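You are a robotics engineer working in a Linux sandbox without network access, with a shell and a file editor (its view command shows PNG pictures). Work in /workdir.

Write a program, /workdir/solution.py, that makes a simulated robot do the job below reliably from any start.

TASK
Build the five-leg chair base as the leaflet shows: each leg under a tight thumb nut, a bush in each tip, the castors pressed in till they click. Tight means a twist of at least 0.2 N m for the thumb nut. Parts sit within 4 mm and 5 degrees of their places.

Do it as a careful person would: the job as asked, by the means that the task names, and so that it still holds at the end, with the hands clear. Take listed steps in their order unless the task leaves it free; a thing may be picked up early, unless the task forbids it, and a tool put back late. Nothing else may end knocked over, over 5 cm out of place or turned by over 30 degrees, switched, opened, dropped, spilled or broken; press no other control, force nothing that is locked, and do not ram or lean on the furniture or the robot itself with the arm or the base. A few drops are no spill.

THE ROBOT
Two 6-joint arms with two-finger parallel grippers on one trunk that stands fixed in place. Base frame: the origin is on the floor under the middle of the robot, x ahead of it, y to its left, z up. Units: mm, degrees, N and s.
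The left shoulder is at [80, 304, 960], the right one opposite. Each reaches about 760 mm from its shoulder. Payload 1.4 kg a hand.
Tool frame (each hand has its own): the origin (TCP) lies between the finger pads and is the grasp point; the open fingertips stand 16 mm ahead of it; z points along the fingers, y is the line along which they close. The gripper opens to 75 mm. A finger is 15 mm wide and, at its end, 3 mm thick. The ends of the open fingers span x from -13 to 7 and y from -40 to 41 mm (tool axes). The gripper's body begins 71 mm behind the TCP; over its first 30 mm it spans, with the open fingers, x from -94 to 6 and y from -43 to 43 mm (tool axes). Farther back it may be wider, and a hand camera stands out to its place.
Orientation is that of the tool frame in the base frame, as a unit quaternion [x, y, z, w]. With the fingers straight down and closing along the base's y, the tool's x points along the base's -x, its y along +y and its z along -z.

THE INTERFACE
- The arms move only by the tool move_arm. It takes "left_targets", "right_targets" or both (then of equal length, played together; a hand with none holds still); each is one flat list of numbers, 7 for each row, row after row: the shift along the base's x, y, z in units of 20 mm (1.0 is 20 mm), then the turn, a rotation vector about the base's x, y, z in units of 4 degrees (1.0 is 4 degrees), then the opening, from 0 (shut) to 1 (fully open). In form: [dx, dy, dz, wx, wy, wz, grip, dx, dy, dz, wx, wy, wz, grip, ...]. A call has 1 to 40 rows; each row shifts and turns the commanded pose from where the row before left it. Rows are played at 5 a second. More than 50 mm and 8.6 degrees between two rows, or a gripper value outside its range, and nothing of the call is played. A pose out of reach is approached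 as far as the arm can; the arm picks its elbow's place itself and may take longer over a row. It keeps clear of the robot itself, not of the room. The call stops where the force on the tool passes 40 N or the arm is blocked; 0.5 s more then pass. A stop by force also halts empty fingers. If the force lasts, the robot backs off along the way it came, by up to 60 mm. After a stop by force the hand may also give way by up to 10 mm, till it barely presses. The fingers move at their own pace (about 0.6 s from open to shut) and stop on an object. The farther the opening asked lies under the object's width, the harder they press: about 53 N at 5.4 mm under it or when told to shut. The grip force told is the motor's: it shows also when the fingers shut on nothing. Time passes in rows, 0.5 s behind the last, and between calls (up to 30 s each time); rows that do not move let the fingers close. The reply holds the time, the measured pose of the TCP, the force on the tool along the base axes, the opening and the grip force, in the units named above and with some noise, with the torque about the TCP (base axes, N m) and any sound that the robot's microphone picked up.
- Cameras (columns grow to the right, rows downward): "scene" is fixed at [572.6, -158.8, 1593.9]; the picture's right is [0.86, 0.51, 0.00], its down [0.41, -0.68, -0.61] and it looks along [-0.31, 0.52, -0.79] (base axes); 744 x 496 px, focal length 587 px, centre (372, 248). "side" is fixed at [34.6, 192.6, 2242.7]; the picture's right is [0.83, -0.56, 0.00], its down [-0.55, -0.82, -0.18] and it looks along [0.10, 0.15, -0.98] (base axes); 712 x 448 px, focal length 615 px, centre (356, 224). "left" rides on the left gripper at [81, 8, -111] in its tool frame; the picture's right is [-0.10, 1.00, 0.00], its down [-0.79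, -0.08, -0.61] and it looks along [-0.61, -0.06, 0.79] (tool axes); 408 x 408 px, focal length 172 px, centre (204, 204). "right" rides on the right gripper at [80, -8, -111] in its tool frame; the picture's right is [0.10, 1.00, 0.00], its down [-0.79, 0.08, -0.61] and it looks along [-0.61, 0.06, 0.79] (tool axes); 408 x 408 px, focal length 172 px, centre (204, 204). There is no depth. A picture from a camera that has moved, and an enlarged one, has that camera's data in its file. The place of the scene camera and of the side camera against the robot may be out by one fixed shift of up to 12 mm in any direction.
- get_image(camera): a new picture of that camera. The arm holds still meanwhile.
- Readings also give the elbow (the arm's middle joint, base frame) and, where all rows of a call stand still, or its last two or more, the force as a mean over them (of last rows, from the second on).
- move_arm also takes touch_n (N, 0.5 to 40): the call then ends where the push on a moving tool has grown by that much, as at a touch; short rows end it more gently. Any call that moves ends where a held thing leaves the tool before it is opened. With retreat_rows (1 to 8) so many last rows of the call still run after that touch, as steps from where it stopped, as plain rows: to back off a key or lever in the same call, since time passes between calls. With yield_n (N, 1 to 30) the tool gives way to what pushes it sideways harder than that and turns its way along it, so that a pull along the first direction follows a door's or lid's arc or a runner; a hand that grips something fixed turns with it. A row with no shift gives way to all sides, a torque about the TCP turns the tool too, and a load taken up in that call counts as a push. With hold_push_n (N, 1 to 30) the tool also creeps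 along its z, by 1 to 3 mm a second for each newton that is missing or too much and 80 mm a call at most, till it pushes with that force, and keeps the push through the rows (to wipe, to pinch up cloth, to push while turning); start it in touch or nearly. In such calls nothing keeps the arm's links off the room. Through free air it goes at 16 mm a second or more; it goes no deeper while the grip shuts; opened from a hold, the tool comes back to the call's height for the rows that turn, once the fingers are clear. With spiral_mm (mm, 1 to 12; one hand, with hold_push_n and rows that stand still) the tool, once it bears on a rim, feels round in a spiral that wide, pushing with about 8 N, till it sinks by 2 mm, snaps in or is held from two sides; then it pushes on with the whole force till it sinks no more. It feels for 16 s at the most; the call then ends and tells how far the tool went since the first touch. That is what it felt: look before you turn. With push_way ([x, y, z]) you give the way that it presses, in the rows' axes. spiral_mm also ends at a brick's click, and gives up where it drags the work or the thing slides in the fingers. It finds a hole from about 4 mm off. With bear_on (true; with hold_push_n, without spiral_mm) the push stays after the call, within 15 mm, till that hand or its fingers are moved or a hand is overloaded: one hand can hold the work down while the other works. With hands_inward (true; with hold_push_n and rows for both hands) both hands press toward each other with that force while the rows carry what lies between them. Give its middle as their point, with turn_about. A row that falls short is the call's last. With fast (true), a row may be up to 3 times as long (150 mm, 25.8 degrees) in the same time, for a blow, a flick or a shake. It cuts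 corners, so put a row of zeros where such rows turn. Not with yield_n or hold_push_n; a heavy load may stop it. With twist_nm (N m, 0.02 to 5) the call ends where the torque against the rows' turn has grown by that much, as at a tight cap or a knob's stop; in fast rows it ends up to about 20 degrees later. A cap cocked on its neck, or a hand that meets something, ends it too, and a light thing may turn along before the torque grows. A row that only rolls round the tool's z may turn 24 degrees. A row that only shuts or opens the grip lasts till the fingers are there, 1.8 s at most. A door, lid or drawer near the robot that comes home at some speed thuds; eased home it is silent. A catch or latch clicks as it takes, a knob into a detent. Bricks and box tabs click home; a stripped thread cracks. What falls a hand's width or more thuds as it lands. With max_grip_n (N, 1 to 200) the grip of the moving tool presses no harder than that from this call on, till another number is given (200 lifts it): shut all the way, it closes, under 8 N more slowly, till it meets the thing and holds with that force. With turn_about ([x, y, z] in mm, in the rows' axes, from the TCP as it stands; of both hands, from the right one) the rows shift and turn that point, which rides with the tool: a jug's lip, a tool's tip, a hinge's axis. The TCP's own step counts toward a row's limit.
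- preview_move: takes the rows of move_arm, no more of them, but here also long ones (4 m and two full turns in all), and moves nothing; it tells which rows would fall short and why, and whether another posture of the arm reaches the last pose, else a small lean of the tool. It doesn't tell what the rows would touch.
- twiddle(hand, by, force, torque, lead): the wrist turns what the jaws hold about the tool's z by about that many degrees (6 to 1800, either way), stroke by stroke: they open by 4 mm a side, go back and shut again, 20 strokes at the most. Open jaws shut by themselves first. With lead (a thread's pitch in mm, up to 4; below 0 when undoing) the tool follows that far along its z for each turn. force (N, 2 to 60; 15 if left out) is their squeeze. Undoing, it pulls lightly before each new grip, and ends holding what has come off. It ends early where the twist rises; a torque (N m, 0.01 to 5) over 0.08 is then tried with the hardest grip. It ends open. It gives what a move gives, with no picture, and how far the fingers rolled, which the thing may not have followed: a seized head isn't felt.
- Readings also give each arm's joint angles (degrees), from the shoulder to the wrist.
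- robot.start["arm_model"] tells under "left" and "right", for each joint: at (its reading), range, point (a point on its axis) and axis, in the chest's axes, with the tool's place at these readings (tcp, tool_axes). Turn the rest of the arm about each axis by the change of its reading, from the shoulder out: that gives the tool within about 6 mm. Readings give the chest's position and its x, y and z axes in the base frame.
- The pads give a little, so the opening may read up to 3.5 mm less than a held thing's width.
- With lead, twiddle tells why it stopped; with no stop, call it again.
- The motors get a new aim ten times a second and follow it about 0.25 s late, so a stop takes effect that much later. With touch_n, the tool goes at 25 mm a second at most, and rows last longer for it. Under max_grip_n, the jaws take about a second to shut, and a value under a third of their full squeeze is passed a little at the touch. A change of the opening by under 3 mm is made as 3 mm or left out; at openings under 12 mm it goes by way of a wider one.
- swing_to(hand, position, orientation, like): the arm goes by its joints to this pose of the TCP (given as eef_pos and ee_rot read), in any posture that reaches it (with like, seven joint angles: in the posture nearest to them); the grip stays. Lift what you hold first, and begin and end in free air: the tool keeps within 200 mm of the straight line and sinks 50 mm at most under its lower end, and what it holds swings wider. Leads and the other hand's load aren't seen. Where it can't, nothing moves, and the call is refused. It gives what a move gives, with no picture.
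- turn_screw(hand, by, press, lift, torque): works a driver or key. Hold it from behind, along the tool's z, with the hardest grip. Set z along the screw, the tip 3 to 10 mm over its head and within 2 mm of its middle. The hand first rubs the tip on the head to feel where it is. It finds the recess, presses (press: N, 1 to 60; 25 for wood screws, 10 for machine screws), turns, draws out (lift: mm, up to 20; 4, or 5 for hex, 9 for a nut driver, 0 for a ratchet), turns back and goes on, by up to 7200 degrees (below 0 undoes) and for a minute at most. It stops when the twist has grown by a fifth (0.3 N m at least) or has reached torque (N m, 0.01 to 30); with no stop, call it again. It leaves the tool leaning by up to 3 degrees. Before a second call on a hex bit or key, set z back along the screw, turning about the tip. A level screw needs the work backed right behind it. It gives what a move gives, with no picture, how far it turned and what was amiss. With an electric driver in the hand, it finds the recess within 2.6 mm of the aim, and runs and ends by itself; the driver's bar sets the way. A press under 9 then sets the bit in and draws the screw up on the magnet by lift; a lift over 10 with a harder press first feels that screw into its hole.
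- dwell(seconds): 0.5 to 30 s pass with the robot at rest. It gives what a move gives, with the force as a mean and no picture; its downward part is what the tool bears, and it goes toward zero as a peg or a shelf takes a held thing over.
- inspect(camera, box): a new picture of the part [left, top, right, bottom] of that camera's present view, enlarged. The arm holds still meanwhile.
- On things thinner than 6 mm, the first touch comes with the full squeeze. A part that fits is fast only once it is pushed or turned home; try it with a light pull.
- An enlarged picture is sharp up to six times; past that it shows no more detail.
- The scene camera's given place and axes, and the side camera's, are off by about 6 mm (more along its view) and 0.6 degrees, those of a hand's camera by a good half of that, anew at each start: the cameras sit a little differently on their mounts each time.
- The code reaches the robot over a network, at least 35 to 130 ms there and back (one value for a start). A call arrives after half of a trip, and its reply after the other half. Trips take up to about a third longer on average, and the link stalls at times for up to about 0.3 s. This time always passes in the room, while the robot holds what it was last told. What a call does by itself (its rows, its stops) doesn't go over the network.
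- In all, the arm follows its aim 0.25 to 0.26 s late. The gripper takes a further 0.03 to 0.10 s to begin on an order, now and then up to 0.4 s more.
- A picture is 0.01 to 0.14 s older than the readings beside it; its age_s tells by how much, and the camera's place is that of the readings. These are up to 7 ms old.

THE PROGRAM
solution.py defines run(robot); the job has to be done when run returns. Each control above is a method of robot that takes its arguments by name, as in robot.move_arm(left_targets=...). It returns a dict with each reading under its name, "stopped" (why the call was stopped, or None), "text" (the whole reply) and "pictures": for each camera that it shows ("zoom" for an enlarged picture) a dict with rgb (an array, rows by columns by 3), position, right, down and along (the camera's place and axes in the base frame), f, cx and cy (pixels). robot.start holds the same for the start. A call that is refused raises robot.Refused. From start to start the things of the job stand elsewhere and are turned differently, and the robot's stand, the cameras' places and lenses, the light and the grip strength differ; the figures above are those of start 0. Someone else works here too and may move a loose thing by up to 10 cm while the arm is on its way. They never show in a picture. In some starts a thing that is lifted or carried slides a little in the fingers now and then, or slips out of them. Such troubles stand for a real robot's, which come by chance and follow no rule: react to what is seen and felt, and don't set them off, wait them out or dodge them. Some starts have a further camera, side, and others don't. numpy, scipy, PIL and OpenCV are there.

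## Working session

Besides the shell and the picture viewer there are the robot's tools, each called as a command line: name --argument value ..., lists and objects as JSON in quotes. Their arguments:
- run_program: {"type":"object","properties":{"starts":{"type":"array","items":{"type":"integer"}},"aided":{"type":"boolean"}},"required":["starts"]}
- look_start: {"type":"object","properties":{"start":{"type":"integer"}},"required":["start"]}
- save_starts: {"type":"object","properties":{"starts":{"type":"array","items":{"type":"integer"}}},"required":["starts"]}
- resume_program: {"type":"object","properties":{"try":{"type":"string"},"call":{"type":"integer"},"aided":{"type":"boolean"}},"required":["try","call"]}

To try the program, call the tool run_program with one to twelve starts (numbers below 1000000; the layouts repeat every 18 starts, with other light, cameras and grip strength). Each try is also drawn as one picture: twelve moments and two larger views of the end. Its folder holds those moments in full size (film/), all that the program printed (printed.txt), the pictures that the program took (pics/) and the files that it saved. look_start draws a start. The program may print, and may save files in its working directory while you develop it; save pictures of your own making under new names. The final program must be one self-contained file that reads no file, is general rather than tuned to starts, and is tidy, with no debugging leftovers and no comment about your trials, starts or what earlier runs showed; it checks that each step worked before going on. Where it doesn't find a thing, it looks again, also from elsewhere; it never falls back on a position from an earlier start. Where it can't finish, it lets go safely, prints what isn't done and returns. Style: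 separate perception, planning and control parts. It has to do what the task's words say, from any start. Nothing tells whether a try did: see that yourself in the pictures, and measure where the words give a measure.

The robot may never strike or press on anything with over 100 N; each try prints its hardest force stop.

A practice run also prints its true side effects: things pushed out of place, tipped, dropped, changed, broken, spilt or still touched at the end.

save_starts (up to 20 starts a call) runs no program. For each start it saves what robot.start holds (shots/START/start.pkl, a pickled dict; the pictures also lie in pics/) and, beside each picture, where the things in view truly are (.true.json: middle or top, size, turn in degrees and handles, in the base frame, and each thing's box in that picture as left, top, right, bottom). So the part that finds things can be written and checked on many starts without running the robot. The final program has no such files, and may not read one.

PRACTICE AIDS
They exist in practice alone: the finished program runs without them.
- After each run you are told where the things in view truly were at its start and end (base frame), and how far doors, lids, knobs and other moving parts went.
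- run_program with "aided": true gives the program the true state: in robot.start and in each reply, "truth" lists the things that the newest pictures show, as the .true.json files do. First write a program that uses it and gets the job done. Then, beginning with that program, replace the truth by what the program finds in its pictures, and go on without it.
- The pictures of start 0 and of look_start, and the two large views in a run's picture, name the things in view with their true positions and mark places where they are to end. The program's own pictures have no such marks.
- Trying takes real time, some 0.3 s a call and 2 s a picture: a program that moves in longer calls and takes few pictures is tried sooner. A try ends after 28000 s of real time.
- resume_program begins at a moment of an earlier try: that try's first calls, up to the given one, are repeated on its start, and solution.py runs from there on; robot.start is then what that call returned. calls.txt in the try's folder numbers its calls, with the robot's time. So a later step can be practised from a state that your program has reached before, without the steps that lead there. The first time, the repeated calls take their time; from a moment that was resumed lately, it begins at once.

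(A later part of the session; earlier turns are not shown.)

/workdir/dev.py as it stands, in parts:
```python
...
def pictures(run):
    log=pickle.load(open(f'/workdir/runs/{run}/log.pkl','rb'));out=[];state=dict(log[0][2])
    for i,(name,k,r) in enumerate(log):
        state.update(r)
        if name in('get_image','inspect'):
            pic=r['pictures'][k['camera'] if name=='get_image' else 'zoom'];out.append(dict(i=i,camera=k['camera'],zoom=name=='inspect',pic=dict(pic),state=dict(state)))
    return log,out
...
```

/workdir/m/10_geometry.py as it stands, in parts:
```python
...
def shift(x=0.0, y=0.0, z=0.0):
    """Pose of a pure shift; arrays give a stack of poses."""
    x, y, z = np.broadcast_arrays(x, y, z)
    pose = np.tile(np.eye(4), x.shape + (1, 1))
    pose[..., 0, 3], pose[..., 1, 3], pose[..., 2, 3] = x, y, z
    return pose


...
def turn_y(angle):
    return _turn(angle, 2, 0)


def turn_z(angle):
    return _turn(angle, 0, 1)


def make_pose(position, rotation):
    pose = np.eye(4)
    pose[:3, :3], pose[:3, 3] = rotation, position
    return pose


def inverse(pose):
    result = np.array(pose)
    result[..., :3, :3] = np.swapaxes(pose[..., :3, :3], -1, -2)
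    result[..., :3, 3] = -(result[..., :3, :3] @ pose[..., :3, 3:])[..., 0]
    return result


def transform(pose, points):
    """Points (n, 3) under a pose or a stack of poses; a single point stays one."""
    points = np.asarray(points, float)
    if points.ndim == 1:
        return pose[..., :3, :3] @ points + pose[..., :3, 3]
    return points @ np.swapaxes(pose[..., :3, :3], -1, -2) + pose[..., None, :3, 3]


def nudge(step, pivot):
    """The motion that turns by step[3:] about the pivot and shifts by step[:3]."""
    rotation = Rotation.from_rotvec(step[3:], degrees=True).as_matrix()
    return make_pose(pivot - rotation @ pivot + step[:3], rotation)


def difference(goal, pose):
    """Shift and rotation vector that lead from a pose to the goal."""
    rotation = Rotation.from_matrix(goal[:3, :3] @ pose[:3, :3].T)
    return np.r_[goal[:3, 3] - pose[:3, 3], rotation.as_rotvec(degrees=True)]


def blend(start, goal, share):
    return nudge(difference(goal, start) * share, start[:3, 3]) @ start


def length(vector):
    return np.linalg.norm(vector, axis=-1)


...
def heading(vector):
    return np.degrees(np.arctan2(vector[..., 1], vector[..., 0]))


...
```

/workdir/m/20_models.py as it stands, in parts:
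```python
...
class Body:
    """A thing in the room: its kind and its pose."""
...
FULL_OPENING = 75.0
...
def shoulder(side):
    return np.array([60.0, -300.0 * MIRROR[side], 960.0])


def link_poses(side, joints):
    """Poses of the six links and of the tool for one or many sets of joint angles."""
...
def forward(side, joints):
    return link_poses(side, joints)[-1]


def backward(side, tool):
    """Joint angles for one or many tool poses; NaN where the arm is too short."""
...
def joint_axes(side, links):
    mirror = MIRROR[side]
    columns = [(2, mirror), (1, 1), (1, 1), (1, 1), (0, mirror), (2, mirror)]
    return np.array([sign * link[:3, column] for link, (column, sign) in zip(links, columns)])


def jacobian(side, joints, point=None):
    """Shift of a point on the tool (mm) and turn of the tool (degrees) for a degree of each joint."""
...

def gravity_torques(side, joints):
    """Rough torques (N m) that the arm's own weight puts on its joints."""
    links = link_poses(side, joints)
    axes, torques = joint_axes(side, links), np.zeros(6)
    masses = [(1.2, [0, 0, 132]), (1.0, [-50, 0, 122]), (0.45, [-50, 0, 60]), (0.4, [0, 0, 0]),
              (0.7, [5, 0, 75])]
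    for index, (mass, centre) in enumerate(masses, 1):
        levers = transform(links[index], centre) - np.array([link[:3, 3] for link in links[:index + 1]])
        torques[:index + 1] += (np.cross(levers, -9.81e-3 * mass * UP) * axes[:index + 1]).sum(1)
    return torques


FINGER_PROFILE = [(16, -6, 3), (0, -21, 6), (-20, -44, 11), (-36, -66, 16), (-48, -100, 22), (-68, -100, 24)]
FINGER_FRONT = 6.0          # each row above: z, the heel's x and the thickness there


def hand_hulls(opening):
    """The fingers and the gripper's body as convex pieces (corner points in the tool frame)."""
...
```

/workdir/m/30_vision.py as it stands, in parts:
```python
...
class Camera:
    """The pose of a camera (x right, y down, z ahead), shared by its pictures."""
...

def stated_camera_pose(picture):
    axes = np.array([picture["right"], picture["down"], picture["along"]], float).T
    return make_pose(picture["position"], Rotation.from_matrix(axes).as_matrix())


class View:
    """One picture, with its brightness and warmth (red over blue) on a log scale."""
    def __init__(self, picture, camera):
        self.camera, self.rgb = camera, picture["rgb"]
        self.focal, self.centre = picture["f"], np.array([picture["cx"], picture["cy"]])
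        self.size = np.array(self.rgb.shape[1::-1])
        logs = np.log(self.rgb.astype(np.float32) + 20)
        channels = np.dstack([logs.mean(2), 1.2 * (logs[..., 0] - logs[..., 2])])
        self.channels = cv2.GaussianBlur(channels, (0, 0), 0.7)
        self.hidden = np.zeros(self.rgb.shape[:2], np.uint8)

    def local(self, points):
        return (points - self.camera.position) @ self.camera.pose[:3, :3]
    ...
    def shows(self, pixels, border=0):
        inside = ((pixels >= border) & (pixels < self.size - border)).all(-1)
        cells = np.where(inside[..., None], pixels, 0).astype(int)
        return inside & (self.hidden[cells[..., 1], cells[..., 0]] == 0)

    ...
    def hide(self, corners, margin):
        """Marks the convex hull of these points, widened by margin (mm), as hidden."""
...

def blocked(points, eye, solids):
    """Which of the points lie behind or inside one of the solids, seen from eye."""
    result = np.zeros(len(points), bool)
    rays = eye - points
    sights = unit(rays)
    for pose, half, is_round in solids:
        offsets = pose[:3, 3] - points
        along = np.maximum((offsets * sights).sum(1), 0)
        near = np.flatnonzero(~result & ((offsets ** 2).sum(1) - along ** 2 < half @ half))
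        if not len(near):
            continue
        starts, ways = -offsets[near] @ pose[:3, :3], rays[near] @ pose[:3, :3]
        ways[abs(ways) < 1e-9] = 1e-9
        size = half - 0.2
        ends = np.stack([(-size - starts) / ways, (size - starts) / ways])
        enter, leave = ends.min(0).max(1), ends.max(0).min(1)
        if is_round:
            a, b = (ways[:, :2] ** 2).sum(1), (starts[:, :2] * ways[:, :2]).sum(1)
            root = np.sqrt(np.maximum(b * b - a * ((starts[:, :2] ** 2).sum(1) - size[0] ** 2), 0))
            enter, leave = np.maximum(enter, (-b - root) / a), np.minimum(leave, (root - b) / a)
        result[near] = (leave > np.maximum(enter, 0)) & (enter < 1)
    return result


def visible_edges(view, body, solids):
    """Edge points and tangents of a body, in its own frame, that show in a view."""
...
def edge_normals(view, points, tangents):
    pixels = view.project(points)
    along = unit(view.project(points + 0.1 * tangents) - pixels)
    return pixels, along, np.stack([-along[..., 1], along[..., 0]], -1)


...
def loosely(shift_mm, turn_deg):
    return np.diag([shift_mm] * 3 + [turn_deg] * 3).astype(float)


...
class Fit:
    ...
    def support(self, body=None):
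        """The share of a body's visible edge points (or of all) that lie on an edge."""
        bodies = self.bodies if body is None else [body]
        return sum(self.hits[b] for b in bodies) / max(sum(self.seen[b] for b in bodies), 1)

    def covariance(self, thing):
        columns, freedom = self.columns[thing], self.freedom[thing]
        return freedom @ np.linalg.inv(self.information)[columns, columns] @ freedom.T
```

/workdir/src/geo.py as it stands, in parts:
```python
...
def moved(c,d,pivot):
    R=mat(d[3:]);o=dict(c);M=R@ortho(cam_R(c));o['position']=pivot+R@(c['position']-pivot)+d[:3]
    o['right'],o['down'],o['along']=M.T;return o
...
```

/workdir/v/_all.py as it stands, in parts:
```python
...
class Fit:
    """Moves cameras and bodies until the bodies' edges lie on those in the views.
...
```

View /workdir/v/a.png

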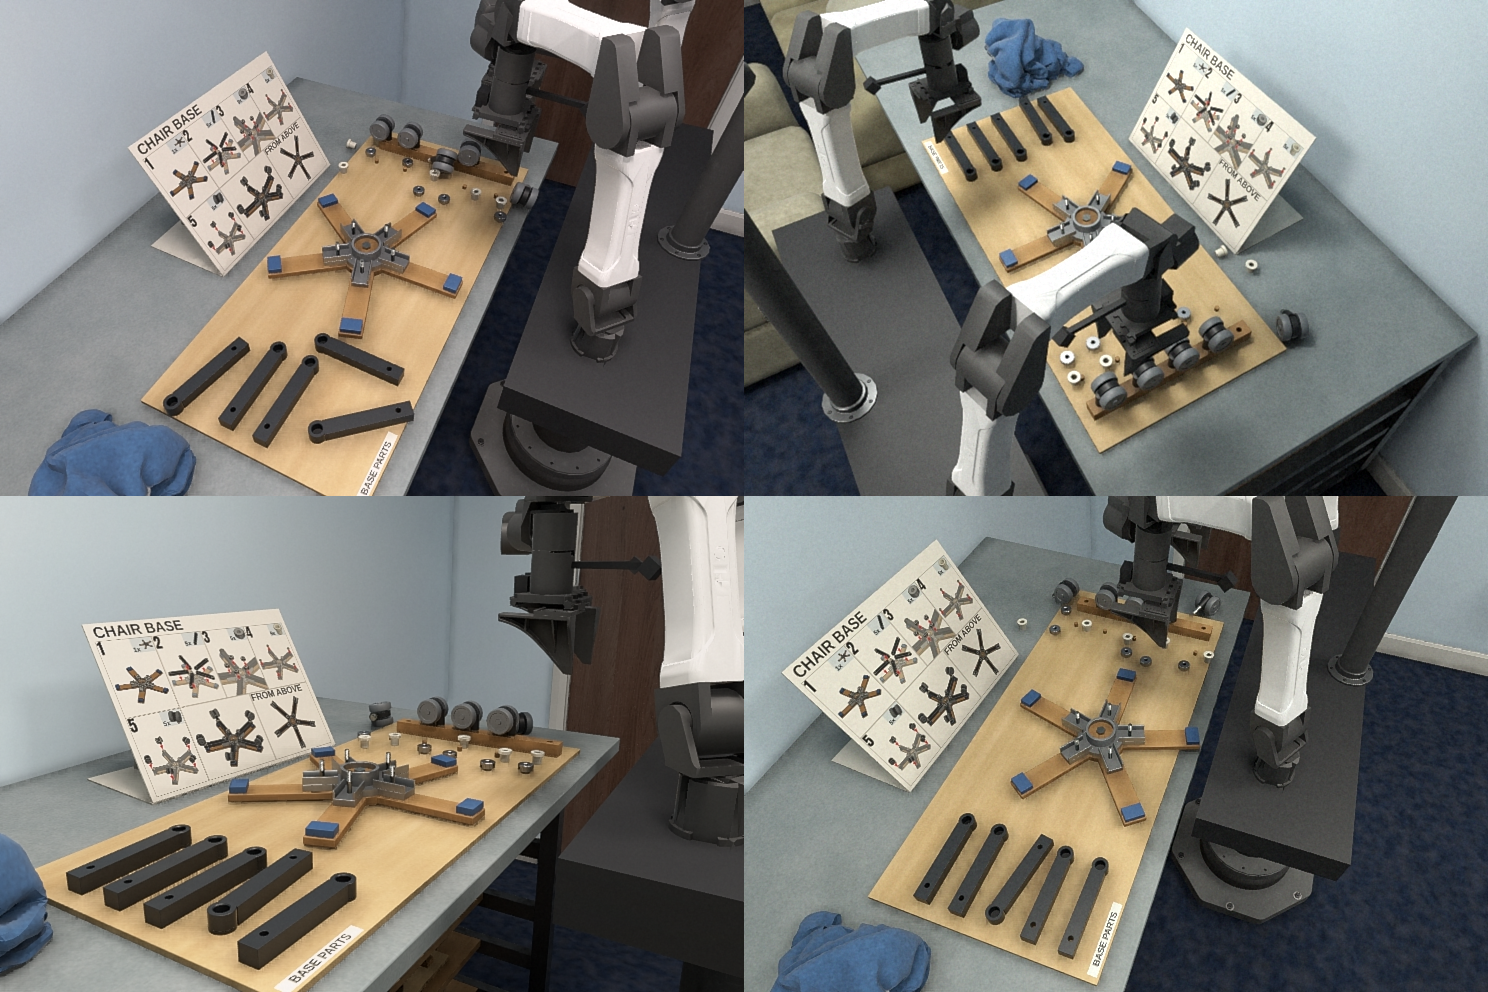

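```bash
cd /workdir; cat fit4.py; cat fit3.py; cat runs/007_start3/pics/005_*.json | head -60; cat mont.py
```

```text
import sys;sys.path.insert(0,'src')
from geo import *
def axes(side,F):
    sg=SG[side];return [sg*F[0][1][:,2],F[1][1][:,1],F[2][1][:,1],F[3][1][:,1],sg*F[4][1][:,0],sg*F[5][1][:,2]]
def grav(side,q):
    F=frames(side,q);A=axes(side,F)
    ms=[(1,1.2,F[1][0]+F[1][1]@[0,0,132]),(2,1.,F[2][0]+F[2][1]@[-50,0,122]),(3,.45,F[3][0]+F[3][1]@[-50,0,60]),(4,.4,F[4][0]),(5,.7,F[5][0]+F[5][1]@[5,0,75])]
    return np.array([sum(np.cross(c-F[j][0],[0,0,-9.81*m])@A[j]/1000 for k,m,c in ms if k>=j) for j in range(6)])
for run in sys.argv[1:]:
    O=pickle.load(open(f'runs/{run}/pnp.pkl','rb'));log=pickle.load(open(f'runs/{run}/log.pkl','rb'))
    for a in SG:
        L=[o for o in O if o['a']==a and o['sd'][:3].max()<1]
        for o in L:
            st=o['state'];o['q']=ik(a,np.array(st[a+'_eef_pos']),Rot.from_quat(st[a+'_ee_rot']).as_matrix());o['g']=grav(a,o['q'])
            k=[l[1] for l in log[:o['i']] if 'qcmd' in l[1]][-1];o['dir']=np.sign(k['qcmd']-k['q0']);o['lag']=k['qcmd']-o['q']
        def res(x,use):
            r=[]
            for o in L:
                p,R=fk(a,o['q']+x[:6]+use[0]*x[12:18]*o['g']+use[1]*x[18:24]*o['dir']+use[3]*x[30:36]*np.tanh(o['g']/.03));p=p+R@x[6:9];R=R@mat(x[9:12])
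                p=p+use[2]*(x[24:27]+np.cross(np.radians(x[27:30]),p-[400,0,800]));R=mat(use[2]*x[27:30])@R
                r.append(np.r_[p-o['p'],4*rv(R@o['R'].T)])
            return np.r_[np.concatenate(r),x*.1]
        for use in[(0,0,0,0),(1,0,0,0),(1,1,0,0),(1,0,0,1),(1,1,1,1)]:
            s=least_squares(res,np.zeros(36),args=(use,),loss='soft_l1');r=s.fun[:-36].reshape(-1,6)
            print(run,a,len(L),use,'rms',r.std(0)/[1,1,1,4,4,4])
            if use in[(1,1,0,0),(1,1,1,1)]: print(s.x.reshape(-1,6))
        print('lag*dir',np.median([o['lag']*o['dir'] for o in L],0),np.std([o['lag']*o['dir'] for o in L],0),'mean lag',np.mean([o['lag'] for o in L],0))
import sys;sys.path.insert(0,'src')
from geo import *
from mont import mont
import fit2,itertools
G,D=pickle.load(open('fit2.pkl','rb'));G['Cdr']=17.
def handmask(side):
    m=np.zeros((408,408),np.uint8);P=np.array([[160,180],[163,282],[200,285],[204,258],[256,258],[244,172],[255,170],[328,238],[348,260],[346,295],[310,330],[275,350],[280,408],[150,408],[150,362],[112,325],[108,295],[76,262],[100,230]])
    if side=='right': P[:,0]=408-P[:,0]
    cv2.fillPoly(m,[P],1);return cv2.dilate(m,np.ones((13,13),np.uint8))>0
def pnp(v):
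    c0=v['pic'];F=feat(c0['rgb']);m=fit2.build(G,v,c0['position']);P,T=m.pts();vis=m.visible(P);m.visible=lambda P:vis
    g=np.sqrt(sum((cv2.Sobel(F,cv2.CV_32F,a,1-a)**2).sum(2) for a in(0,1)));E=cv2.GaussianBlur(np.minimum(g,.6),(0,0),2);E-=cv2.GaussianBlur(E,(0,0),8);E[c0['mask']]=0
    tcp=np.array(v['state'][v['camera']+'_eef_pos']);piv=tcp+[0,0,200];Q=P[vis&((P-c0['position'])@c0['along']>30)];C=[]
    for d in itertools.product(np.arange(-6,6.1,1),np.arange(-6,6.1,1),np.arange(-4,4.1,2)):
        d=np.r_[0,0,0,d];u=proj(moved(c0,d,c0['position']),Q).astype(int);k=((u>=0)&(u<408)).all(1);C.append((E[u[k,1],u[k,0]].sum(),d))
    C.sort(key=lambda a:-a[0]);best=None
    for _,d in C[:1]+C[3:4]+C[10:11]:
        c=moved(c0,d,c0['position'])
        for rad in(10,8,6,5,4,3,3,2,2):
            idx,u,n,w=measure(c,F,m,rad)
            for it in range(3):
                f=lambda c:((proj(c,P[idx])-u)*n).sum(1)
                r=f(c);J=np.array([(f(moved(c,np.eye(6)[k]*1e-3,c['position']))-r)/1e-3 for k in range(6)]).T;ww=w/(1+(r/max(.5,rad/5))**2)
                A=J.T@(J*ww[:,None])+np.eye(6)*.02;c=moved(c,-np.linalg.solve(A,J.T@(ww*r)),c['position'])
        s=(abs(r)<.5).sum()
        if best is None or s>best[0]: best=(s,c,len(r),np.sqrt(np.diag(np.linalg.inv(A))),m)
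    return best
if __name__=='__main__':
  for run in sys.argv[1:]:
    log,pics=pictures('runs/'+run);T=log[0][2]['truth'];h=np.array(T[0]['centre'])-[0,0,30];out=[];ims=[]
    for p in pics:
        a=p['camera']
        if a not in SG or p['zoom'] or p['state'][a+'_grip_width']<70: continue
        p['pic']['mask']=handmask(a);v=dict(p,hub=h,truth=T);s,c,n,sd,m=pnp(v)
        dR=cam_R(c)@ortho(cam_R(p['pic'])).T;tcp=np.array(p['state'][a+'_eef_pos']);tt=c['position']+dR@(tcp-p['pic']['position'])
        q=np.delete(p['state'][a+'_joint angles'],2);Rt=dR@Rot.from_quat(p['state'][a+'_ee_rot']).as_matrix();qt=ik(a,tt,Rt)
        print(p['i'],a[0],'%.2f'%(s/n),n,'dp',(tt-tcp).round(1),'dR',rv(dR).round(1),'q',q.round(0),'dq',None if qt is None else (qt-q).round(1))
        out.append(dict(a=a,q=q,p=tt,R=Rt,ok=s/n,n=n,sd=sd,i=p['i'],state=p['state']));ims.append(overlay(c,m,1))
    pickle.dump(out,open(f'runs/{run}/pnp.pkl','wb'));mont(ims[::4][:12],f'v/a.png',4)
{"position": [301.1, 391.5, 1020.0], "right": [-0.3409, 0.94, 0.015], "down": [0.7342, 0.2563, 0.6287], "along": [0.5872, 0.2254, -0.7775], "f": 171.5, "cx": 204.0, "cy": 204.0, "age_s": 0.028}import sys
from PIL import Image
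def mont(files,out,cols=3,scale=1):
    I=[Image.open(f).convert('RGB') if isinstance(f,str) else Image.fromarray(f) for f in files]
    I=[i.resize((int(i.width*scale),int(i.height*scale)),Image.LANCZOS) if scale!=1 else i for i in I]
    w=max(i.width for i in I);h=max(i.height for i in I);rows=(len(I)+cols-1)//cols
    W=Image.new('RGB',(w*min(cols,len(I)),h*rows))
    for k,i in enumerate(I): W.paste(i,((k%cols)*w,(k//cols)*h))
    W.save(out)
if __name__=='__main__':
    mont(sys.argv[4:],sys.argv[1],int(sys.argv[2]),float(sys.argv[3]))
```

```bash
cd /workdir; python3 fit4.py 2>&1 | tail -40; python3 - <<'E'
import pickle
log=pickle.load(open('runs/007_start3/log.pkl','rb'))
for n,k,r in log[:6]:
    if n=='get_image':
        p=dict(r['pictures'][k['camera']]);p.pop('rgb');print(p);print(r.keys());print(r['text'])
print(log[3][2]['text'])
print(log[0][2]['truth'][:2])
E
```

```text
{'position': array([ 301.1,  391.5, 1020. ]), 'right': array([-0.3409,  0.94  ,  0.015 ]), 'down': array([0.7342, 0.2563, 0.6287]), 'along': array([ 0.5872,  0.2254, -0.7775]), 'f': 171.5, 'cx': 204.0, 'cy': 204.0, 'age_s': 0.028}
dict_keys(['stopped', 'text', 'taken', 'truth', 'pictures'])
taken
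time_s: 5.2
left_eef_pos: [378.5, 423.0, 910.2]
left_ee_rot: [-0.22, 0.975, 0.009, 0.01]
left_contact_force: [0.7, 0.2, 3.9]
left_mean force: [0.41, 0.27, 2.81]
left_moment: [0.03, 0.11, 0.05]
left_grip_width: 74.9
left_finger_force: 0.0
left_joint angles: [-21.3, 25.1, 0.0, 89.5, 64.1, 90.8, 4.2]
left_elbow: [183.1, 348.0, 1199.1]
right_eef_pos: [245.7, -516.2, 1000.2]
right_ee_rot: [0.336, 0.942, -0.002, -0.005]
right_contact_force: [-4.8, 6.7, -3.2]
right_mean force: [-4.79, 5.64, -4.07]
right_moment: [-0.01, 0.04, 0.06]
right_grip_width: 74.9
right_finger_force: 0.1
right_joint angles: [-47.7, 12.9, 0.0, 85.6, 81.9, 90.5, -8.4]
right_elbow: [113.0, -358.9, 1216.9]
chest position: [0.2, -0.2, 959.9]
chest axes: [[1.0, 0.0, 0.0], [0.0, 1.0, 0.0], [0.0, 0.0, 1.0]]
[{'name': 'base hub', 'centre': [490.0, 200.0, 779.0], 'size': [394.0, 375.0, 60.0], 'yaw': -90.0, 'tilt': 0, 'foot_top_z': [749.0, 809.0]}, {'name': 'base leg', 'centre': [345.0, 544.0, 760.0], 'size': [168.0, 28.0, 22.0], 'yaw': -90.0, 'tilt': 0, 'foot_top_z': [749.0, 771.0]}]
```

```bash
cd /workdir; python3 fit5.py | head -28; grep -l preview runs/*/calls.txt; python3 - <<'E'
import pickle,glob
for f in glob.glob('runs/*/log.pkl'):
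    log=pickle.load(open(f,'rb'))
    for n,k,r in log:
        if n in('preview_move','swing_to'): print(f,n,k,r['text'][:600])
E
cat exp4.py; cat runs/009_start4/printed.txt | tail -20; cat t1.py
```

```text
007_start3 left
 j 1 Nm/rad 41.5 off -0.16 res 0.35 lag 0.12 sd 0.23 first 0.22 sd 0.18 vs grav 
 j 2 Nm/rad -38.4 off 0.20 res 0.75 lag 1.17 sd 0.26 first 1.26 sd 0.25 vs grav [0.06 0.67]
 j 3 Nm/rad 163.5 off -0.45 res 0.96 lag 0.86 sd 0.45 first 1.05 sd 0.48 vs grav [ 0.22 -0.31]
 j 4 Nm/rad -152.5 off 0.17 res 1.27 lag 0.63 sd 0.24 first 1.44 sd 0.83 vs grav [0.04 0.61]
 j 5 Nm/rad 7.3 off 0.00 res 0.11 lag 0.68 sd 0.19 first 1.05 sd 0.27 vs grav [5.12 0.39]
 j 6 Nm/rad 10.2 off 0.02 res 0.31 lag 0.50 sd 0.16 first 1.94 sd 0.65 vs grav [5.   0.48]
def run(robot):
    x=X(robot);a='left';out=open('out.txt','w');P=lambda *v:print(*v,file=out)
    q0=ik(a,np.array([430,230,880]),pose(-10));jgo(x,a,q0,rest=3)
    d=np.array([.5,1,1,1,1,1])
    rng=np.random.default_rng(0)
    for amp,n,h in[(1.6,10,1),(1.6,20,1),(1.6,10,2)]:
      for k in range(5):
        q=q0+rng.uniform(-1,1,6);A=np.array([.5,1.4,-1.1,1,1,1])*amp;jplay(x,a,[q])
        jplay(x,a,[q+A*(1-i//h/n*.8)*(-1)**(i//h) for i in range(n*h)]+[q]*2);P('dither',amp,n,h,qr(x,a)-q,x.read(a)[0]-fk(a,q)[0])
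    for n in (2,6,14):
      for k in range(5):
        jgo(x,a,q0-4*d,rest=1);jplay(x,a,[q0-4*d+4*d*s/n for s in range(1,n+1)]+[q0]*2);P('approach',n,qr(x,a)-q0,x.read(a)[0])
    x.call('dwell',seconds=10);P('after dwell',qr(x,a)-q0)
    p0=fk(a,q0)[0];R=pose(-10)
    for n in (3,8):
      for k in range(4):
        x.go(a,p0+[0,0,25],R,rest=1);x.go(a,p0,R,n=n,rest=2);P('down',n,qr(x,a)-q0,x.read(a)[0]-p0)
    x.save()
from dev import *
import time
log,pics=pictures('007_start16');ims=[]
for p in pics:
    if p['camera']=='left' and p['i']<30 or p['i'] in(107,110):
        a=p['camera'];v=View(p['pic'],Camera(stated_camera_pose(p['pic'])));T=read_pose(p['state'],a)
        for h in hand_hulls(p['state'][a+'_grip_width']): v.hide(transform(T,h),.1)
        ims.append(overlay(v,[],1))
mont(ims,'v/a.png',4)Traceback (most recent call last):
  File "/workdir/fit5.py", line 9, in <module>
    if 'qcmd' in k and a+'_targets' in k and log[i+1][0]=='dwell':
                                             ~~~^^^^^
IndexError: list index out of range
```

```bash
cd /workdir; cat > m/25_errors.py <<'E'


class ArmErrors:
    """Where the tool and its camera truly are for given joint readings.

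    The values are the shift and turn of the arm's foot, the offsets of the six
    joints, the shift and turn of the camera on its mount, and the sag of the big
    and of the small joints. A sense tells, from -1 to 1, which way each joint last moved.
    """

    LIKELY = np.r_[np.zeros(18), 0.05, 0.45]
    SPREAD = np.r_[[8.0] * 3, [0.7] * 3, [2.0] * 6, [3.5] * 3, [0.5] * 3, 0.03, 0.15]
    BACKLASH = np.array([0.12, 0.07, 0.04, 0.03, 0.08, 0.06])
    SCATTER = np.diag([0.7] * 3 + [0.12] * 3) ** 2

    def __init__(self, side, stated_mount):
        self.side, self.stated_mount = side, stated_mount
        self.values, self.covariance = self.LIKELY.copy(), np.diag(self.SPREAD ** 2)
        self.sightings = []

    def _foot(self, values):
        return nudge(values[:6], shoulder(self.side))

    def _deviation(self, values, torques, sense):
        return values[6:12] + np.r_[0, values[[18, 18, 19, 19]], 0] * torques - self.BACKLASH * sense

    def mount(self, values=None):
        values = self.values if values is None else values
        return nudge(values[12:18], self.stated_mount[:3, 3]) @ self.stated_mount

    def links(self, joints, sense=0.0):
        true_joints = joints + self._deviation(self.values, gravity_torques(self.side, joints), sense)
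        return self._foot(self.values) @ np.array(link_poses(self.side, true_joints))

    def joints_for(self, tool, sense=0.0):
        """The readings at which the tool truly has this pose or these poses."""
        joints = backward(self.side, inverse(self._foot(self.values)) @ tool)
        return joints - self._deviation(self.values, gravity_torques(self.side, joints), sense)

    def _cameras(self, values, joints, sense):
        """Camera poses for rows of readings; a row of NaN stands for the tool's own frame."""
        true_joints = joints + self._deviation(values, gravity_torques(self.side, joints), sense)
        tools = self._foot(values) @ forward(self.side, true_joints)
        return np.where(np.isnan(tools[:, :1, 3:]), np.eye(4), tools) @ self.mount(values)

    def _slopes(self, joints, sense):
        cameras = self._cameras(self.values, joints, sense)
        slopes = [difference(self._cameras(self.values + step, joints, sense), cameras) / step.sum()
                  for step in np.diag(self.SPREAD) * 1e-3]
        return cameras, np.stack(slopes, -1)

    def camera_covariance(self, joints, sense):
        slopes = self._slopes(joints[None], sense[None])[1][0]
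        return slopes @ self.covariance @ slopes.T + self.SCATTER

    def learn(self, joints, sense, camera_pose, covariance):
        """Takes in where the camera was found at these readings, and fits all sightings anew."""
        self.sightings.append((joints, sense, camera_pose, np.linalg.inv(covariance)))
        joints, sense, found, weights = (np.array(column) for column in zip(*self.sightings))
        for turn in range(6):
            cameras, slopes = self._slopes(joints, sense)
            misses = difference(found, cameras)
            surprise = np.einsum("ni,nij,nj->n", misses, weights, misses)
            trust = weights / (1 + (turn > 1) * surprise / 15)[:, None, None]
            self.covariance = np.linalg.inv(np.diag(self.SPREAD ** -2)
                                            + np.einsum("nia,nij,njb->ab", slopes, trust, slopes))
            self.values = self.values + self.covariance @ (
                np.einsum("nia,nij,nj->a", slopes, trust, misses) + (self.LIKELY - self.values) / self.SPREAD ** 2)
E
python3 - <<'E'
import re
s=open('/workdir/m/10_geometry.py').read()
s=s.replace('''    rotation = Rotation.from_matrix(goal[:3, :3] @ pose[:3, :3].T)
    return np.r_[goal[:3, 3] - pose[:3, 3], rotation.as_rotvec(degrees=True)]
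''','''    rotation = Rotation.from_matrix(goal[..., :3, :3] @ np.swapaxes(pose[..., :3, :3], -1, -2))
    return np.concatenate([goal[..., :3, 3] - pose[..., :3, 3], rotation.as_rotvec(degrees=True)], -1)
''')
open('/workdir/m/10_geometry.py','w').write(s)
s=open('/workdir/m/20_models.py').read()
a=s.index('def gravity_torques');b=s.index('FINGER_PROFILE =')
s=s[:a]+'''def gravity_torques(side, joints):
    """Rough torques (N m) that the arm's own weight puts on its joints."""
    links = link_poses(side, joints)
    axes, torques = joint_axes(side, links), np.zeros(np.shape(joints))
    masses = [(1.2, [0, 0, 132]), (1.0, [-50, 0, 122]), (0.45, [-50, 0, 60]), (0.4, [0, 0, 0]),
              (0.7, [5, 0, 75])]
    for index, (mass, centre) in enumerate(masses, 1):
        place = transform(links[index], centre)
        for joint in range(1, index + 1):
            lever, axis = place - links[joint][..., :3, 3], axes[joint]
            torques[..., joint] += 9.81e-3 * mass * (lever[..., 0] * axis[..., 1] - lever[..., 1] * axis[..., 0])
    return torques


'''+s[b:]
s=s.replace("np.array([sign * link[:3, column] for link","np.array([sign * link[..., :3, column] for link")
open('/workdir/m/20_models.py','w').write(s)
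E
cat > m/60_control.py <<'E'


# =============================================================================
# Control
# =============================================================================

class Trouble(Exception):
    """A step could not be done as planned."""


class Arm:
    """One arm: its readings, its true pose and its moves.

    The joints trail their command by an angle that friction sets, so each path
    is played with that much lead in the direction in which the joint moves.
    """

    LAG = np.array([0.25, 1.2, 0.8, 0.65, 0.55, 0.55])
    ROW_SHIFT, ROW_TURN, MAX_ROWS = 48.0, 8.3, 40

    def __init__(self, robot, side, picture):
        self.robot, self.side = robot, side
        self.sense = np.zeros(6)
        self.take_readings(robot.start)
        self.command = forward(side, self.joints)
        self.grip = self.width
        self.errors = ArmErrors(side, inverse(self.command) @ stated_camera_pose(picture))

    def take_readings(self, reply):
        read = lambda name: np.array(reply[f"{self.side}_{name}"], float)
        joints = np.delete(read("joint angles"), 2)
        pose = make_pose(read("eef_pos"), Rotation.from_quat(read("ee_rot")).as_matrix())
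        weights = np.array([5.0, 5.0, 5.0, 0.5, 0.5, 0.5])
        slopes = jacobian(self.side, joints) * weights[:, None]
        miss = difference(pose, forward(self.side, joints)) * weights
        self.joints = joints + np.linalg.solve(slopes.T @ slopes + np.eye(6), slopes.T @ miss)
        self.width, self.squeeze = float(read("grip_width")), float(read("finger_force"))
        self.force, self.moment = read("contact_force"), read("moment")

    @property
    def tool(self):
        return self.errors.links(self.joints, self.sense)[-1]

    def rows_for(self, path, grips):
        """Rows of move_arm that lead along a path of joint readings."""
        rows, joints = [], self.joints
        for target, grip in zip(path, grips):
            self.sense = np.clip(self.sense + (target - joints) / 0.1, -1, 1)
            joints, goal = target, forward(self.side, target + self.LAG * self.sense)
            step = difference(goal, self.command)
            count = int(max(length(step[:3]) / self.ROW_SHIFT, length(step[3:]) / self.ROW_TURN)) + 1
            rows += [np.r_[step[:3] / 20 / count, step[3:] / 4 / count, grip / FULL_OPENING]] * count
            self.command, self.grip = goal, grip
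        return rows

    def call(self, name, **options):
        reply = getattr(self.robot, name)(**options)
        self.take_readings(reply)
        return reply

    def play(self, path, grip=None, rest=2, **options):
        """Plays a path of joint readings and returns the last reply."""
        grip = float(np.clip(self.grip if grip is None else grip, 0, FULL_OPENING))
        rows = self.rows_for(path, [grip] * len(path)) + [np.r_[np.zeros(6), grip / FULL_OPENING]] * rest
        self.grip = grip
        for first in range(0, len(rows), self.MAX_ROWS):
            targets = np.concatenate(rows[first:first + self.MAX_ROWS]).tolist()
            reply = self.call("move_arm", **{f"{self.side}_targets": targets}, **options)
            if reply["stopped"]:
                break
        return reply

    def line(self, goal, step=12.0, start=None):
        """Joint readings along the straight line from the tool's true pose to the goal."""
        start = self.tool if start is None else start
        way = difference(goal, start)
        count = int(max(length(way[:3]), 4 * length(way[3:])) / step) + 1
        poses = np.array([blend(start, goal, k / count) for k in range(count + 1)])
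        joints = self.errors.joints_for(poses)
        if np.isnan(joints).any():
            raise Trouble("out of reach")
        sense = self.sense
        for k in range(1, count + 1):
            sense = np.clip(sense + (joints[k] - joints[k - 1]) / 0.1, -1, 1)
        return joints[1:] + ArmErrors.BACKLASH * sense

    def arc(self, goal, start=None):
        """Joint readings evenly spaced from the present ones to the goal's."""
        start = self.joints if start is None else start
        count = int(abs(goal - start).max() / 5) + 1
        return start + np.linspace(0, 1, count + 1)[1:, None] * (goal - start)

    def view(self, picture, camera=None):
        """A view of this arm's camera, in which the hand itself is hidden."""
        tool = self.tool
        view = View(picture, camera or Camera(tool @ self.errors.mount()))
        for corners in hand_hulls(self.width):
            view.hide(transform(view.camera.pose @ inverse(self.errors.mount()), corners), 2.0)
        return view

    def look(self):
        return self.view(self.robot.get_image(camera=self.side)["pictures"][self.side])
E
cat > build.py <<'E'
import sys,glob,os
src=''.join(open(f).read() for f in sorted(glob.glob('/workdir/m/*.py')))
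if len(sys.argv)>1: src+='\n'+open('/workdir/devrun.py').read()+'\n'+''.join(open(f).read()+'\n' for f in sys.argv[1:])
open('/workdir/solution.py','w').write(src)
compile(src,'solution.py','exec')
E
cat > devrun.py <<'E'
import pickle,time,traceback,re,os
np.set_printoptions(precision=2,suppress=True,linewidth=190)
class Logged:
    def __init__(s,robot):
        s.r=robot;s.start=robot.start;s.Refused=robot.Refused;s.log=[('start',{},s.slim(robot.start))];s.last=dict(robot.start)
    def slim(s,r):
        r=dict(r)
        if 'pictures' in r: r['pictures']={k:{a:b for a,b in dict(p).items() if a!='rgb'} for k,p in r['pictures'].items()}
        return r
    def __getattr__(s,name):
        if name.startswith('_'): raise AttributeError(name)
        def call(**k):
            try: r=getattr(s.r,name)(**k)
            except s.Refused as e:
                s.log.append((name,k,{'refused':str(e)}));raise
            s.log.append((name,k,s.slim(r)));s.last.update(r);return r
        return call
_out=[]
def P(*v):
    if not _out: _out.append(open('out.txt','w',buffering=1))
    print(*v,file=_out[0])
def extra(r): return [l for l in r['text'].split('\n') if not re.match(r'(left_|right_|chest|time_s)',l)]
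def run(robot):
    global R
    R=Logged(robot)
    try: main(R)
    except Exception: P(traceback.format_exc());print(traceback.format_exc()[-600:])
    finally: pickle.dump(R.log,open('log.pkl','wb'))
E
cat >> dev.py <<'E'

from PIL import Image
def lastrun(start=None): return sorted(glob.glob(f'/workdir/runs/*_start{"*" if start is None else start}'))[-1]
def loadlog(run):
    return pickle.load(open(run+'/log.pkl','rb'))
def loadpic(run,log,i):
    name,p=list(log[i][2]['pictures'].items())[0];return dict(p,rgb=np.array(Image.open(f'{run}/pics/{i:03d}_{name}.png').convert('RGB')))
E
cat > t1.py <<'E'
from dev import *
import time
log,pics=pictures('007_start16')
O={o['i']:o for o in pickle.load(open('runs/007_start16/pnp.pkl','rb'))}
class RB: start=log[0][2]
T=log[0][2]['truth'];h=np.array(T[0]['centre'])
board=Body('board',shift(h[0],h[1],749));hub=Body('hub',shift(h[0]+12.8,h[1],749)@turn_z(180))
for side in('left','right'):
    arm=Arm(RB,side,log[0][2]['pictures'][side]);n=0
    for p in pics:
        if p['camera']!=side or p['i'] not in O: continue
        arm.take_readings(p['state']);k=[l[1] for l in log[:p['i']] if 'qcmd' in l[1]][-1];arm.sense=np.sign(k['qcmd']-k['q0'])
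        t=time.time();v=arm.view(p['pic']);pred=v.camera.pose.copy();C=arm.errors.camera_covariance(arm.joints,arm.sense)
        o=O[p['i']];old=make_pose(o['p'],o['R'])@arm.errors.stated_mount
        if n<2: v.camera.pose=old
        f=Fit([v],[board,hub],{v.camera:loosely(10,2)},(8,6,4,3,2,2));t1=time.time()
        print(p['i'],'sup %.2f'%f.support(),sum(f.seen.values()),'miss',difference(v.camera.pose,pred),'sd',np.sqrt(np.diag(C))[[0,1,2]],'vs old',difference(v.camera.pose,old)[:3],'%.2f'%(t1-t))
        arm.errors.learn(arm.joints,arm.sense,v.camera.pose,4*f.covariance(v.camera)+ArmErrors.SCATTER);n+=1
        if n>13: break
    print(arm.errors.values,np.sqrt(np.diag(arm.errors.covariance)),time.time()-t1)
E
python3 t1.py
```

```text
4 sup 0.91 466 miss [-5.49 10.3  -0.88 -1.43 -3.82 -2.2 ] sd [12.19 13.66 14.08] vs old [ 0.8  -0.88  0.81] 0.04
19 sup 0.91 100 miss [-2.64 -0.28  1.24 -0.3   0.02 -0.73] sd [4.78 4.85 1.91] vs old [ 2.87 -1.45  0.79] 0.03
34 sup 1.00 61 miss [-2.29  4.16  0.06 -0.24 -0.21 -0.34] sd [2.13 2.05 1.69] vs old [ 1.66 -0.08  0.17] 0.02
37 sup 0.92 649 miss [-4.71 -1.59 -2.7   0.08 -0.17 -0.06] sd [3.8  3.57 3.94] vs old [ 0.1   2.92 -0.11] 0.04
40 sup 0.92 555 miss [ 1.22 -0.58  0.1  -0.01  0.04 -0.04] sd [1.4  1.37 1.01] vs old [-0.55  2.6   0.03] 0.04
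43 sup 0.93 463 miss [ 1.63  0.24  0.05  0.04 -0.01 -0.09] sd [1.62 1.57 0.99] vs old [ 0.41 -0.26  0.25] 0.04
46 sup 0.90 97 miss [ 2.79 -1.3   1.48  0.43  0.3   0.04] sd [1.65 1.34 1.02] vs old [ 4.6  -5.25  2.76] 0.03
49 sup 0.90 369 miss [-0.43  1.43 -0.35 -0.33 -0.09 -0.07] sd [1.69 1.5  1.11] vs old [-0.09  2.59 -0.02] 0.03
52 sup 0.90 510 miss [ 0.23 -1.    0.23 -0.02 -0.21 -0.17] sd [1.11 0.92 0.87] vs old [0.86 1.87 0.25] 0.04
55 sup 0.92 747 miss [ 0.35 -0.22  0.39  0.06 -0.18 -0.01] sd [1.09 1.04 1.09] vs old [0.42 0.23 0.56] 0.05
58 sup 0.98 187 miss [ 0.15 -0.28 -0.34 -0.02 -0.16 -0.1 ] sd [0.91 0.97 0.85] vs old [-3.96  5.85  3.87] 0.03
61 sup 0.91 145 miss [ 0.89 -0.12 -0.19  0.12  0.05 -0.04] sd [0.92 0.99 0.85] vs old [ 3.23 -0.84  0.78] 0.03
64 sup 0.98 281 miss [-0.4   0.19 -0.45 -0.19 -0.13  0.11] sd [0.88 0.89 0.86] vs old [ 1.32 -0.87 -0.24] 0.03
67 sup 0.94 303 miss [ 0.61  0.1   1.01 -0.03 -0.01  0.08] sd [1.16 0.88 1.03] vs old [ 2.5  -0.19  1.48] 0.03
[-7.88  1.77  0.92  0.14 -0.51  0.08 -0.67 -0.46 -0.09 -1.96 -3.1  -2.98 -1.46 -0.55  1.49 -0.24 -0.15  0.21  0.06  0.38] [0.71 0.77 2.82 0.09 0.16 0.66 0.67 0.36 0.47 0.45 0.1  0.48 0.38 1.04 1.5  0.06 0.07 0.47 0.02 0.12] 0.062380313873291016
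107 sup 0.78 980 miss [ 3.14  1.71  4.84  0.34 -0.35 -2.27] sd [14.53 12.75 14.35] vs old [-0.03  0.57  0.54] 0.05
110 sup 0.77 824 miss [-0.3  -0.15 -0.   -0.28  0.18 -0.1 ] sd [2.45 1.88 2.76] vs old [-0.3   0.09  0.12] 0.05
113 sup 0.78 755 miss [ 0.29  0.21  0.44  0.06  0.04 -0.02] sd [1.46 1.32 1.09] vs old [ 0.2  -0.29  0.62] 0.05
116 sup 0.82 667 miss [-0.49  0.24 -1.18 -0.22 -0.13  0.21] sd [2.37 2.04 1.82] vs old [-0.42  1.16  0.34] 0.04
119 sup 0.75 856 miss [ 0.63 -0.37 -0.44  0.25 -0.04  0.08] sd [0.96 0.99 1.02] vs old [ 0.73 -0.29 -0.05] 0.05
122 sup 0.77 923 miss [-0.16  0.71  0.29 -0.11  0.09 -0.11] sd [0.86 0.94 1.01] vs old [-0.16  0.89  0.35] 0.05
125 sup 0.80 557 miss [ 0.77  0.14  0.25 -0.14  0.14 -0.05] sd [0.97 0.85 1.06] vs old [0.16 0.39 0.57] 0.04
128 sup 0.84 608 miss [-2.08  1.76 -1.91  0.41  0.04  0.14] sd [2.19 2.27 1.51] vs old [ 0.61  1.45 -0.07] 0.04
131 sup 0.75 410 miss [ 0.11 -0.02  0.34  0.22  0.08  0.07] sd [0.93 1.15 1.01] vs old [-0.16  0.77  1.15] 0.04
134 sup 0.74 870 miss [-0.26  0.28  0.31 -0.08  0.04 -0.17] sd [0.84 0.82 0.87] vs old [-0.81  1.15  0.35] 0.05
137 sup 0.81 742 miss [ 0.65  0.88  0.66 -0.04  0.01 -0.18] sd [0.89 0.95 0.97] vs old [-0.43  0.13 -0.1 ] 0.05
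140 sup 0.72 783 miss [0.22 0.13 0.74 0.03 0.16 0.02] sd [0.86 0.87 0.84] vs old [0.01 0.13 1.22] 0.05
143 sup 0.69 615 miss [ 0.56  0.49  0.13  0.05  0.03 -0.03] sd [0.96 0.92 0.92] vs old [ 0.52 -0.03  1.47] 0.05
146 sup 0.83 525 miss [-0.93 -0.11  0.75 -0.   -0.02  0.17] sd [0.86 0.82 0.81] vs old [0.22 0.03 0.14] 0.04
[ 2.79 -1.28  0.64 -0.01 -0.57  0.01  0.07 -0.02  0.07  0.28  0.28  2.06 -2.28 -0.68 -0.74  0.27 -0.68  0.16  0.05  0.46] [0.94 0.81 2.48 0.14 0.19 0.66 0.67 0.44 0.46 0.44 0.15 0.48 0.52 1.08 1.26 0.09 0.08 0.47 0.02 0.11] 0.062247276306152344
```

```bash
cd /workdir; python3 - <<'E'
s=open('/workdir/m/30_vision.py').read()
s=s.replace('''        self.hidden = np.zeros(self.rgb.shape[:2], np.uint8)
''','''        self.hidden = np.zeros(self.rgb.shape[:2], np.uint8)
        self._responses = {}
''')
s=s.replace('''

def blocked(points, eye, solids):''','''
    def responses(self, tolerance):
        """For eight directions, how surely an edge of that direction lies within tolerance (pixels)."""
        if tolerance not in self._responses:
            slopes = [cv2.Sobel(self.channels, cv2.CV_32F, dx, 1 - dx, scale=0.125) for dx in (1, 0)]
            across = [length(slopes[0] * np.cos(a) + slopes[1] * np.sin(a)).astype(np.float32)
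                      for a in np.radians(22.5 * np.arange(8))]
            disc = cv2.getStructuringElement(cv2.MORPH_ELLIPSE, (tolerance | 1, tolerance | 1))
            layers = []
            for k in range(8):
                strength = np.clip((across[k] - 1.6 * across[k - 4] - 0.01) / 0.035, 0, 1) * (self.hidden == 0)
                strength = cv2.GaussianBlur(cv2.dilate(strength, disc), (0, 0), 0.4 * tolerance)
                layers.append(strength - 0.7 * cv2.blur(strength, (8 * tolerance + 9,) * 2))
            self._responses[tolerance] = np.array(layers)
        return self._responses[tolerance]

    def agreement(self, points, tangents, tolerance):
        """How well edge points (any array of them) lie on edges; 0 where they do not show."""
        pixels, _, normals = edge_normals(self, points, tangents)
        shown = self.shows(pixels)
        cells = np.where(shown[..., None], pixels, 0).astype(int)
        directions = np.round(heading(normals) / 22.5).astype(int) % 8
        return self.responses(tolerance)[directions, cells[..., 1], cells[..., 0]] * shown


def blocked(points, eye, solids):''')
s+='''

def grid(*axes):
    """All combinations of the values of the axes, as one array for each axis."""
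    return [values.ravel() for values in np.meshgrid(*axes)]


def find_camera(view, bodies, covariance):
    """Fits a view's camera to known bodies, after a search over its turn if that is unsure."""
    camera, start = view.camera, view.camera.pose
    reach = min(2.5 * np.sqrt(np.diag(covariance)[3:].max()), 8.0)
    if reach > 1.5:
        solids = [solid for body in bodies for solid in body.solids()]
        edges = [(body.pose, *visible_edges(view, body, solids)) for body in bodies]
        points = np.concatenate([transform(pose, points) for pose, points, _ in edges])[::2]
        tangents = np.concatenate([tangents @ pose[:3, :3].T for pose, _, tangents in edges])[::2]
        steps = np.arange(-reach, reach + 0.1, 1.3)
        turns = Rotation.from_rotvec(np.transpose(grid(steps, steps, steps)), degrees=True).as_matrix()
        scores = view.agreement((points - camera.position) @ turns + camera.position, tangents @ turns, 4).sum(1)
        starts = [make_pose(camera.position, turns[k] @ start[:3, :3]) for k in np.argsort(-scores)[[0, 3, 9]]]
        freedom = loosely(12, 2)
    else:
        starts, freedom = [start], 2 * np.linalg.cholesky(covariance)
    results = []
    for camera.pose in starts:
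        results.append((Fit([view], bodies, {camera: freedom}, (9, 7, 5, 4, 3, 2, 2)), camera.pose))
    fit, camera.pose = max(results, key=lambda result: sum(result[0].hits.values()))
    return fit
'''
open('/workdir/m/30_vision.py','w').write(s)
s=open('/workdir/m/60_control.py').read()
s+='''
    def look_at(self, point, radius, camera=None):
        """An enlarged view round a point, or None where the camera does not cover it."""
        camera = camera or Camera(self.tool @ self.errors.mount())
        box = self.lens.box_round(transform(inverse(camera.pose), point), radius)
        return box and self.view(self.robot.inspect(camera=self.side, box=box)["pictures"]["zoom"], camera)
'''
s=s.replace('''        self.grip = self.width
''','''        self.grip, self.lens = self.width, Lens(picture)
''')
open('/workdir/m/60_control.py','w').write(s)
s=open('/workdir/m/30_vision.py').read()
s=s.replace('''def stated_camera_pose(''','''class Lens:
    """What a camera covers when its picture is not enlarged."""

    def __init__(self, picture):
        self.focal, self.centre = picture["f"], np.array([picture["cx"], picture["cy"]])
        self.size = np.array(picture["rgb"].shape[1::-1])

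    def box_round(self, point, radius):
        """The part of the picture that holds a ball round this point (camera frame), if any."""
        pixel = self.centre + self.focal * point[:2] / max(point[2], 1e-3)
        if (pixel < 0).any() or (pixel > self.size).any():
            return None
        share = np.clip(2 * radius * self.focal * length(point) / point[2] ** 2 / self.size.min(), 1 / 6, 1)
        corner = np.clip(pixel - share * self.size / 2, 0, (1 - share) * self.size)
        return np.r_[corner, corner + share * self.size].tolist()


def stated_camera_pose(''')
open('/workdir/m/30_vision.py','w').write(s)
E
mkdir -p x; cat > x/common.py <<'E'
def hand_pose(p,yaw,tilt=0,tdir=None):
    if tdir is None: tdir=yaw
    return shift(*p)@turn_z(tdir)@turn_y(-tilt)@turn_z(yaw-tdir)@FINGERS_DOWN
def goto(a,T,**k):
    q=a.errors.joints_for(T);assert not np.isnan(q).any(),'reach'
    return a.play(a.arc(q),**k)
def lin(a,T,step=12,**k): return a.play(a.line(T,step),**k)
def show(a,tag,r=None,goal=None):
    P(tag,'#%d'%(len(R.log)-1),'t%.0f'%R.last['time_s'],a.tool[:3,3],'' if goal is None else 'err '+str(difference(a.tool,goal)),'F',a.force,'M',a.moment,'w %.1f/%.0f'%(a.width,a.squeeze),*(extra(r) if r else []))
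def calibrate(a,bodies,poses):
    for T in poses:
        goto(a,T,rest=3);v=a.look();pred=v.camera.pose
        f=find_camera(v,bodies,a.errors.camera_covariance(a.joints,a.sense))
        P('cal',a.side,'%.2f'%f.support(),sum(f.seen.values()),difference(v.camera.pose,pred))
        if f.support()>.5: a.errors.learn(a.joints,a.sense,v.camera.pose,4*f.covariance(v.camera)+ArmErrors.SCATTER)
    P(a.errors.values)
def tour(a,target):
    out=[];S=shoulder(a.side);h0=heading(target-S)
    for r,dh,z,yaw,tilt,tdir in[(340,0,930,0,0,0),(380,25,900,-70,0,0),(400,-20,900,70,0,0),(440,0,880,20,30,0),(360,15,900,-30,25,-90),(300,-15,940,40,20,90),(450,0,860,-60,0,0),(330,0,860,0,0,0)]:
        h=h0+dh;out.append(hand_pose([S[0]+r*np.cos(np.radians(h)),S[1]+r*np.sin(np.radians(h)),z],h+yaw,tilt,h+tdir))
    return out
def setup(R):
    T=R.start['truth'];h=np.array(T[0]['centre'])
    board=Body('board',shift(h[0],h[1],749));hub=Body('hub',shift(h[0]+12.8,h[1],749)@turn_z(180))
    arms={s:Arm(R,s,R.start['pictures'][s]) for s in MIRROR}
    return board,hub,arms['left'],arms['right']
def checkpoint(name,obj):
    pickle.dump((len(R.log)-1,obj),open(f'ck_{name}.pkl','wb'));P('CHECKPOINT',name,len(R.log)-1)
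def state(a): return {k:v for k,v in vars(a).items() if k not in('robot','errors','lens')},vars(a.errors),vars(a.lens)
def restore(st):
    a=Arm.__new__(Arm);a.robot=R;vars(a).update(st[0]);a.errors=ArmErrors.__new__(ArmErrors);vars(a.errors).update(st[1]);a.lens=Lens.__new__(Lens);vars(a.lens).update(st[2]);return a
E
cat > x/e1.py <<'E'
def main(R):
    board,hub,L,Rt=setup(R)
    goto(Rt,hand_pose([300,-450,1000],-30))
    calibrate(L,[board,hub],tour(L,hub.position))
    goto(L,hand_pose([340,400,830],0))
    for g in(75,50,26,10,0):
        L.play([],grip=g,rest=4);L.look_at(transform(L.tool,[-10,0,-10]),70);show(L,'g')
    L.play([],grip=75)
    r=R.preview_move(left_targets=[1,0,0,0,0,0,1.]);P(r['text'],list(r.keys()))
    r=R.preview_move(left_targets=[40,0,0,0,0,0,1.]);P(r['text'])
    P('cmd',L.command[:3,3])
    # touch the board
    T=hand_pose([330,400,780],0);lin(L,T);show(L,'above',goal=T)
    r=lin(L,hand_pose([330,400,750],0),step=3,touch_n=6);show(L,'touch',r);P('cmd',L.command[:3,3],forward('left',L.joints)[:3,3])
    r=R.preview_move(left_targets=[40,0,0,0,0,0,1.]);P(r['text'])
    L.look_at(transform(L.tool,[-10,0,-10]),70)
    r=L.call('dwell',seconds=1);show(L,'dwell',r)
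    r=L.call('move_arm',left_targets=[0,0,0,0,0,0,1.]*3);show(L,'zero',r);P(forward('left',L.joints)[:3,3])
    r=L.call('move_arm',left_targets=[0,0,1,0,0,0,1.]*3+[0,0,0,0,0,0,1.]*3);show(L,'up60',r);P(forward('left',L.joints)[:3,3])
    checkpoint('a',(state(L),state(Rt)))
E
python3 build.py x/common.py x/e1.py
```

```text
(no output)
```

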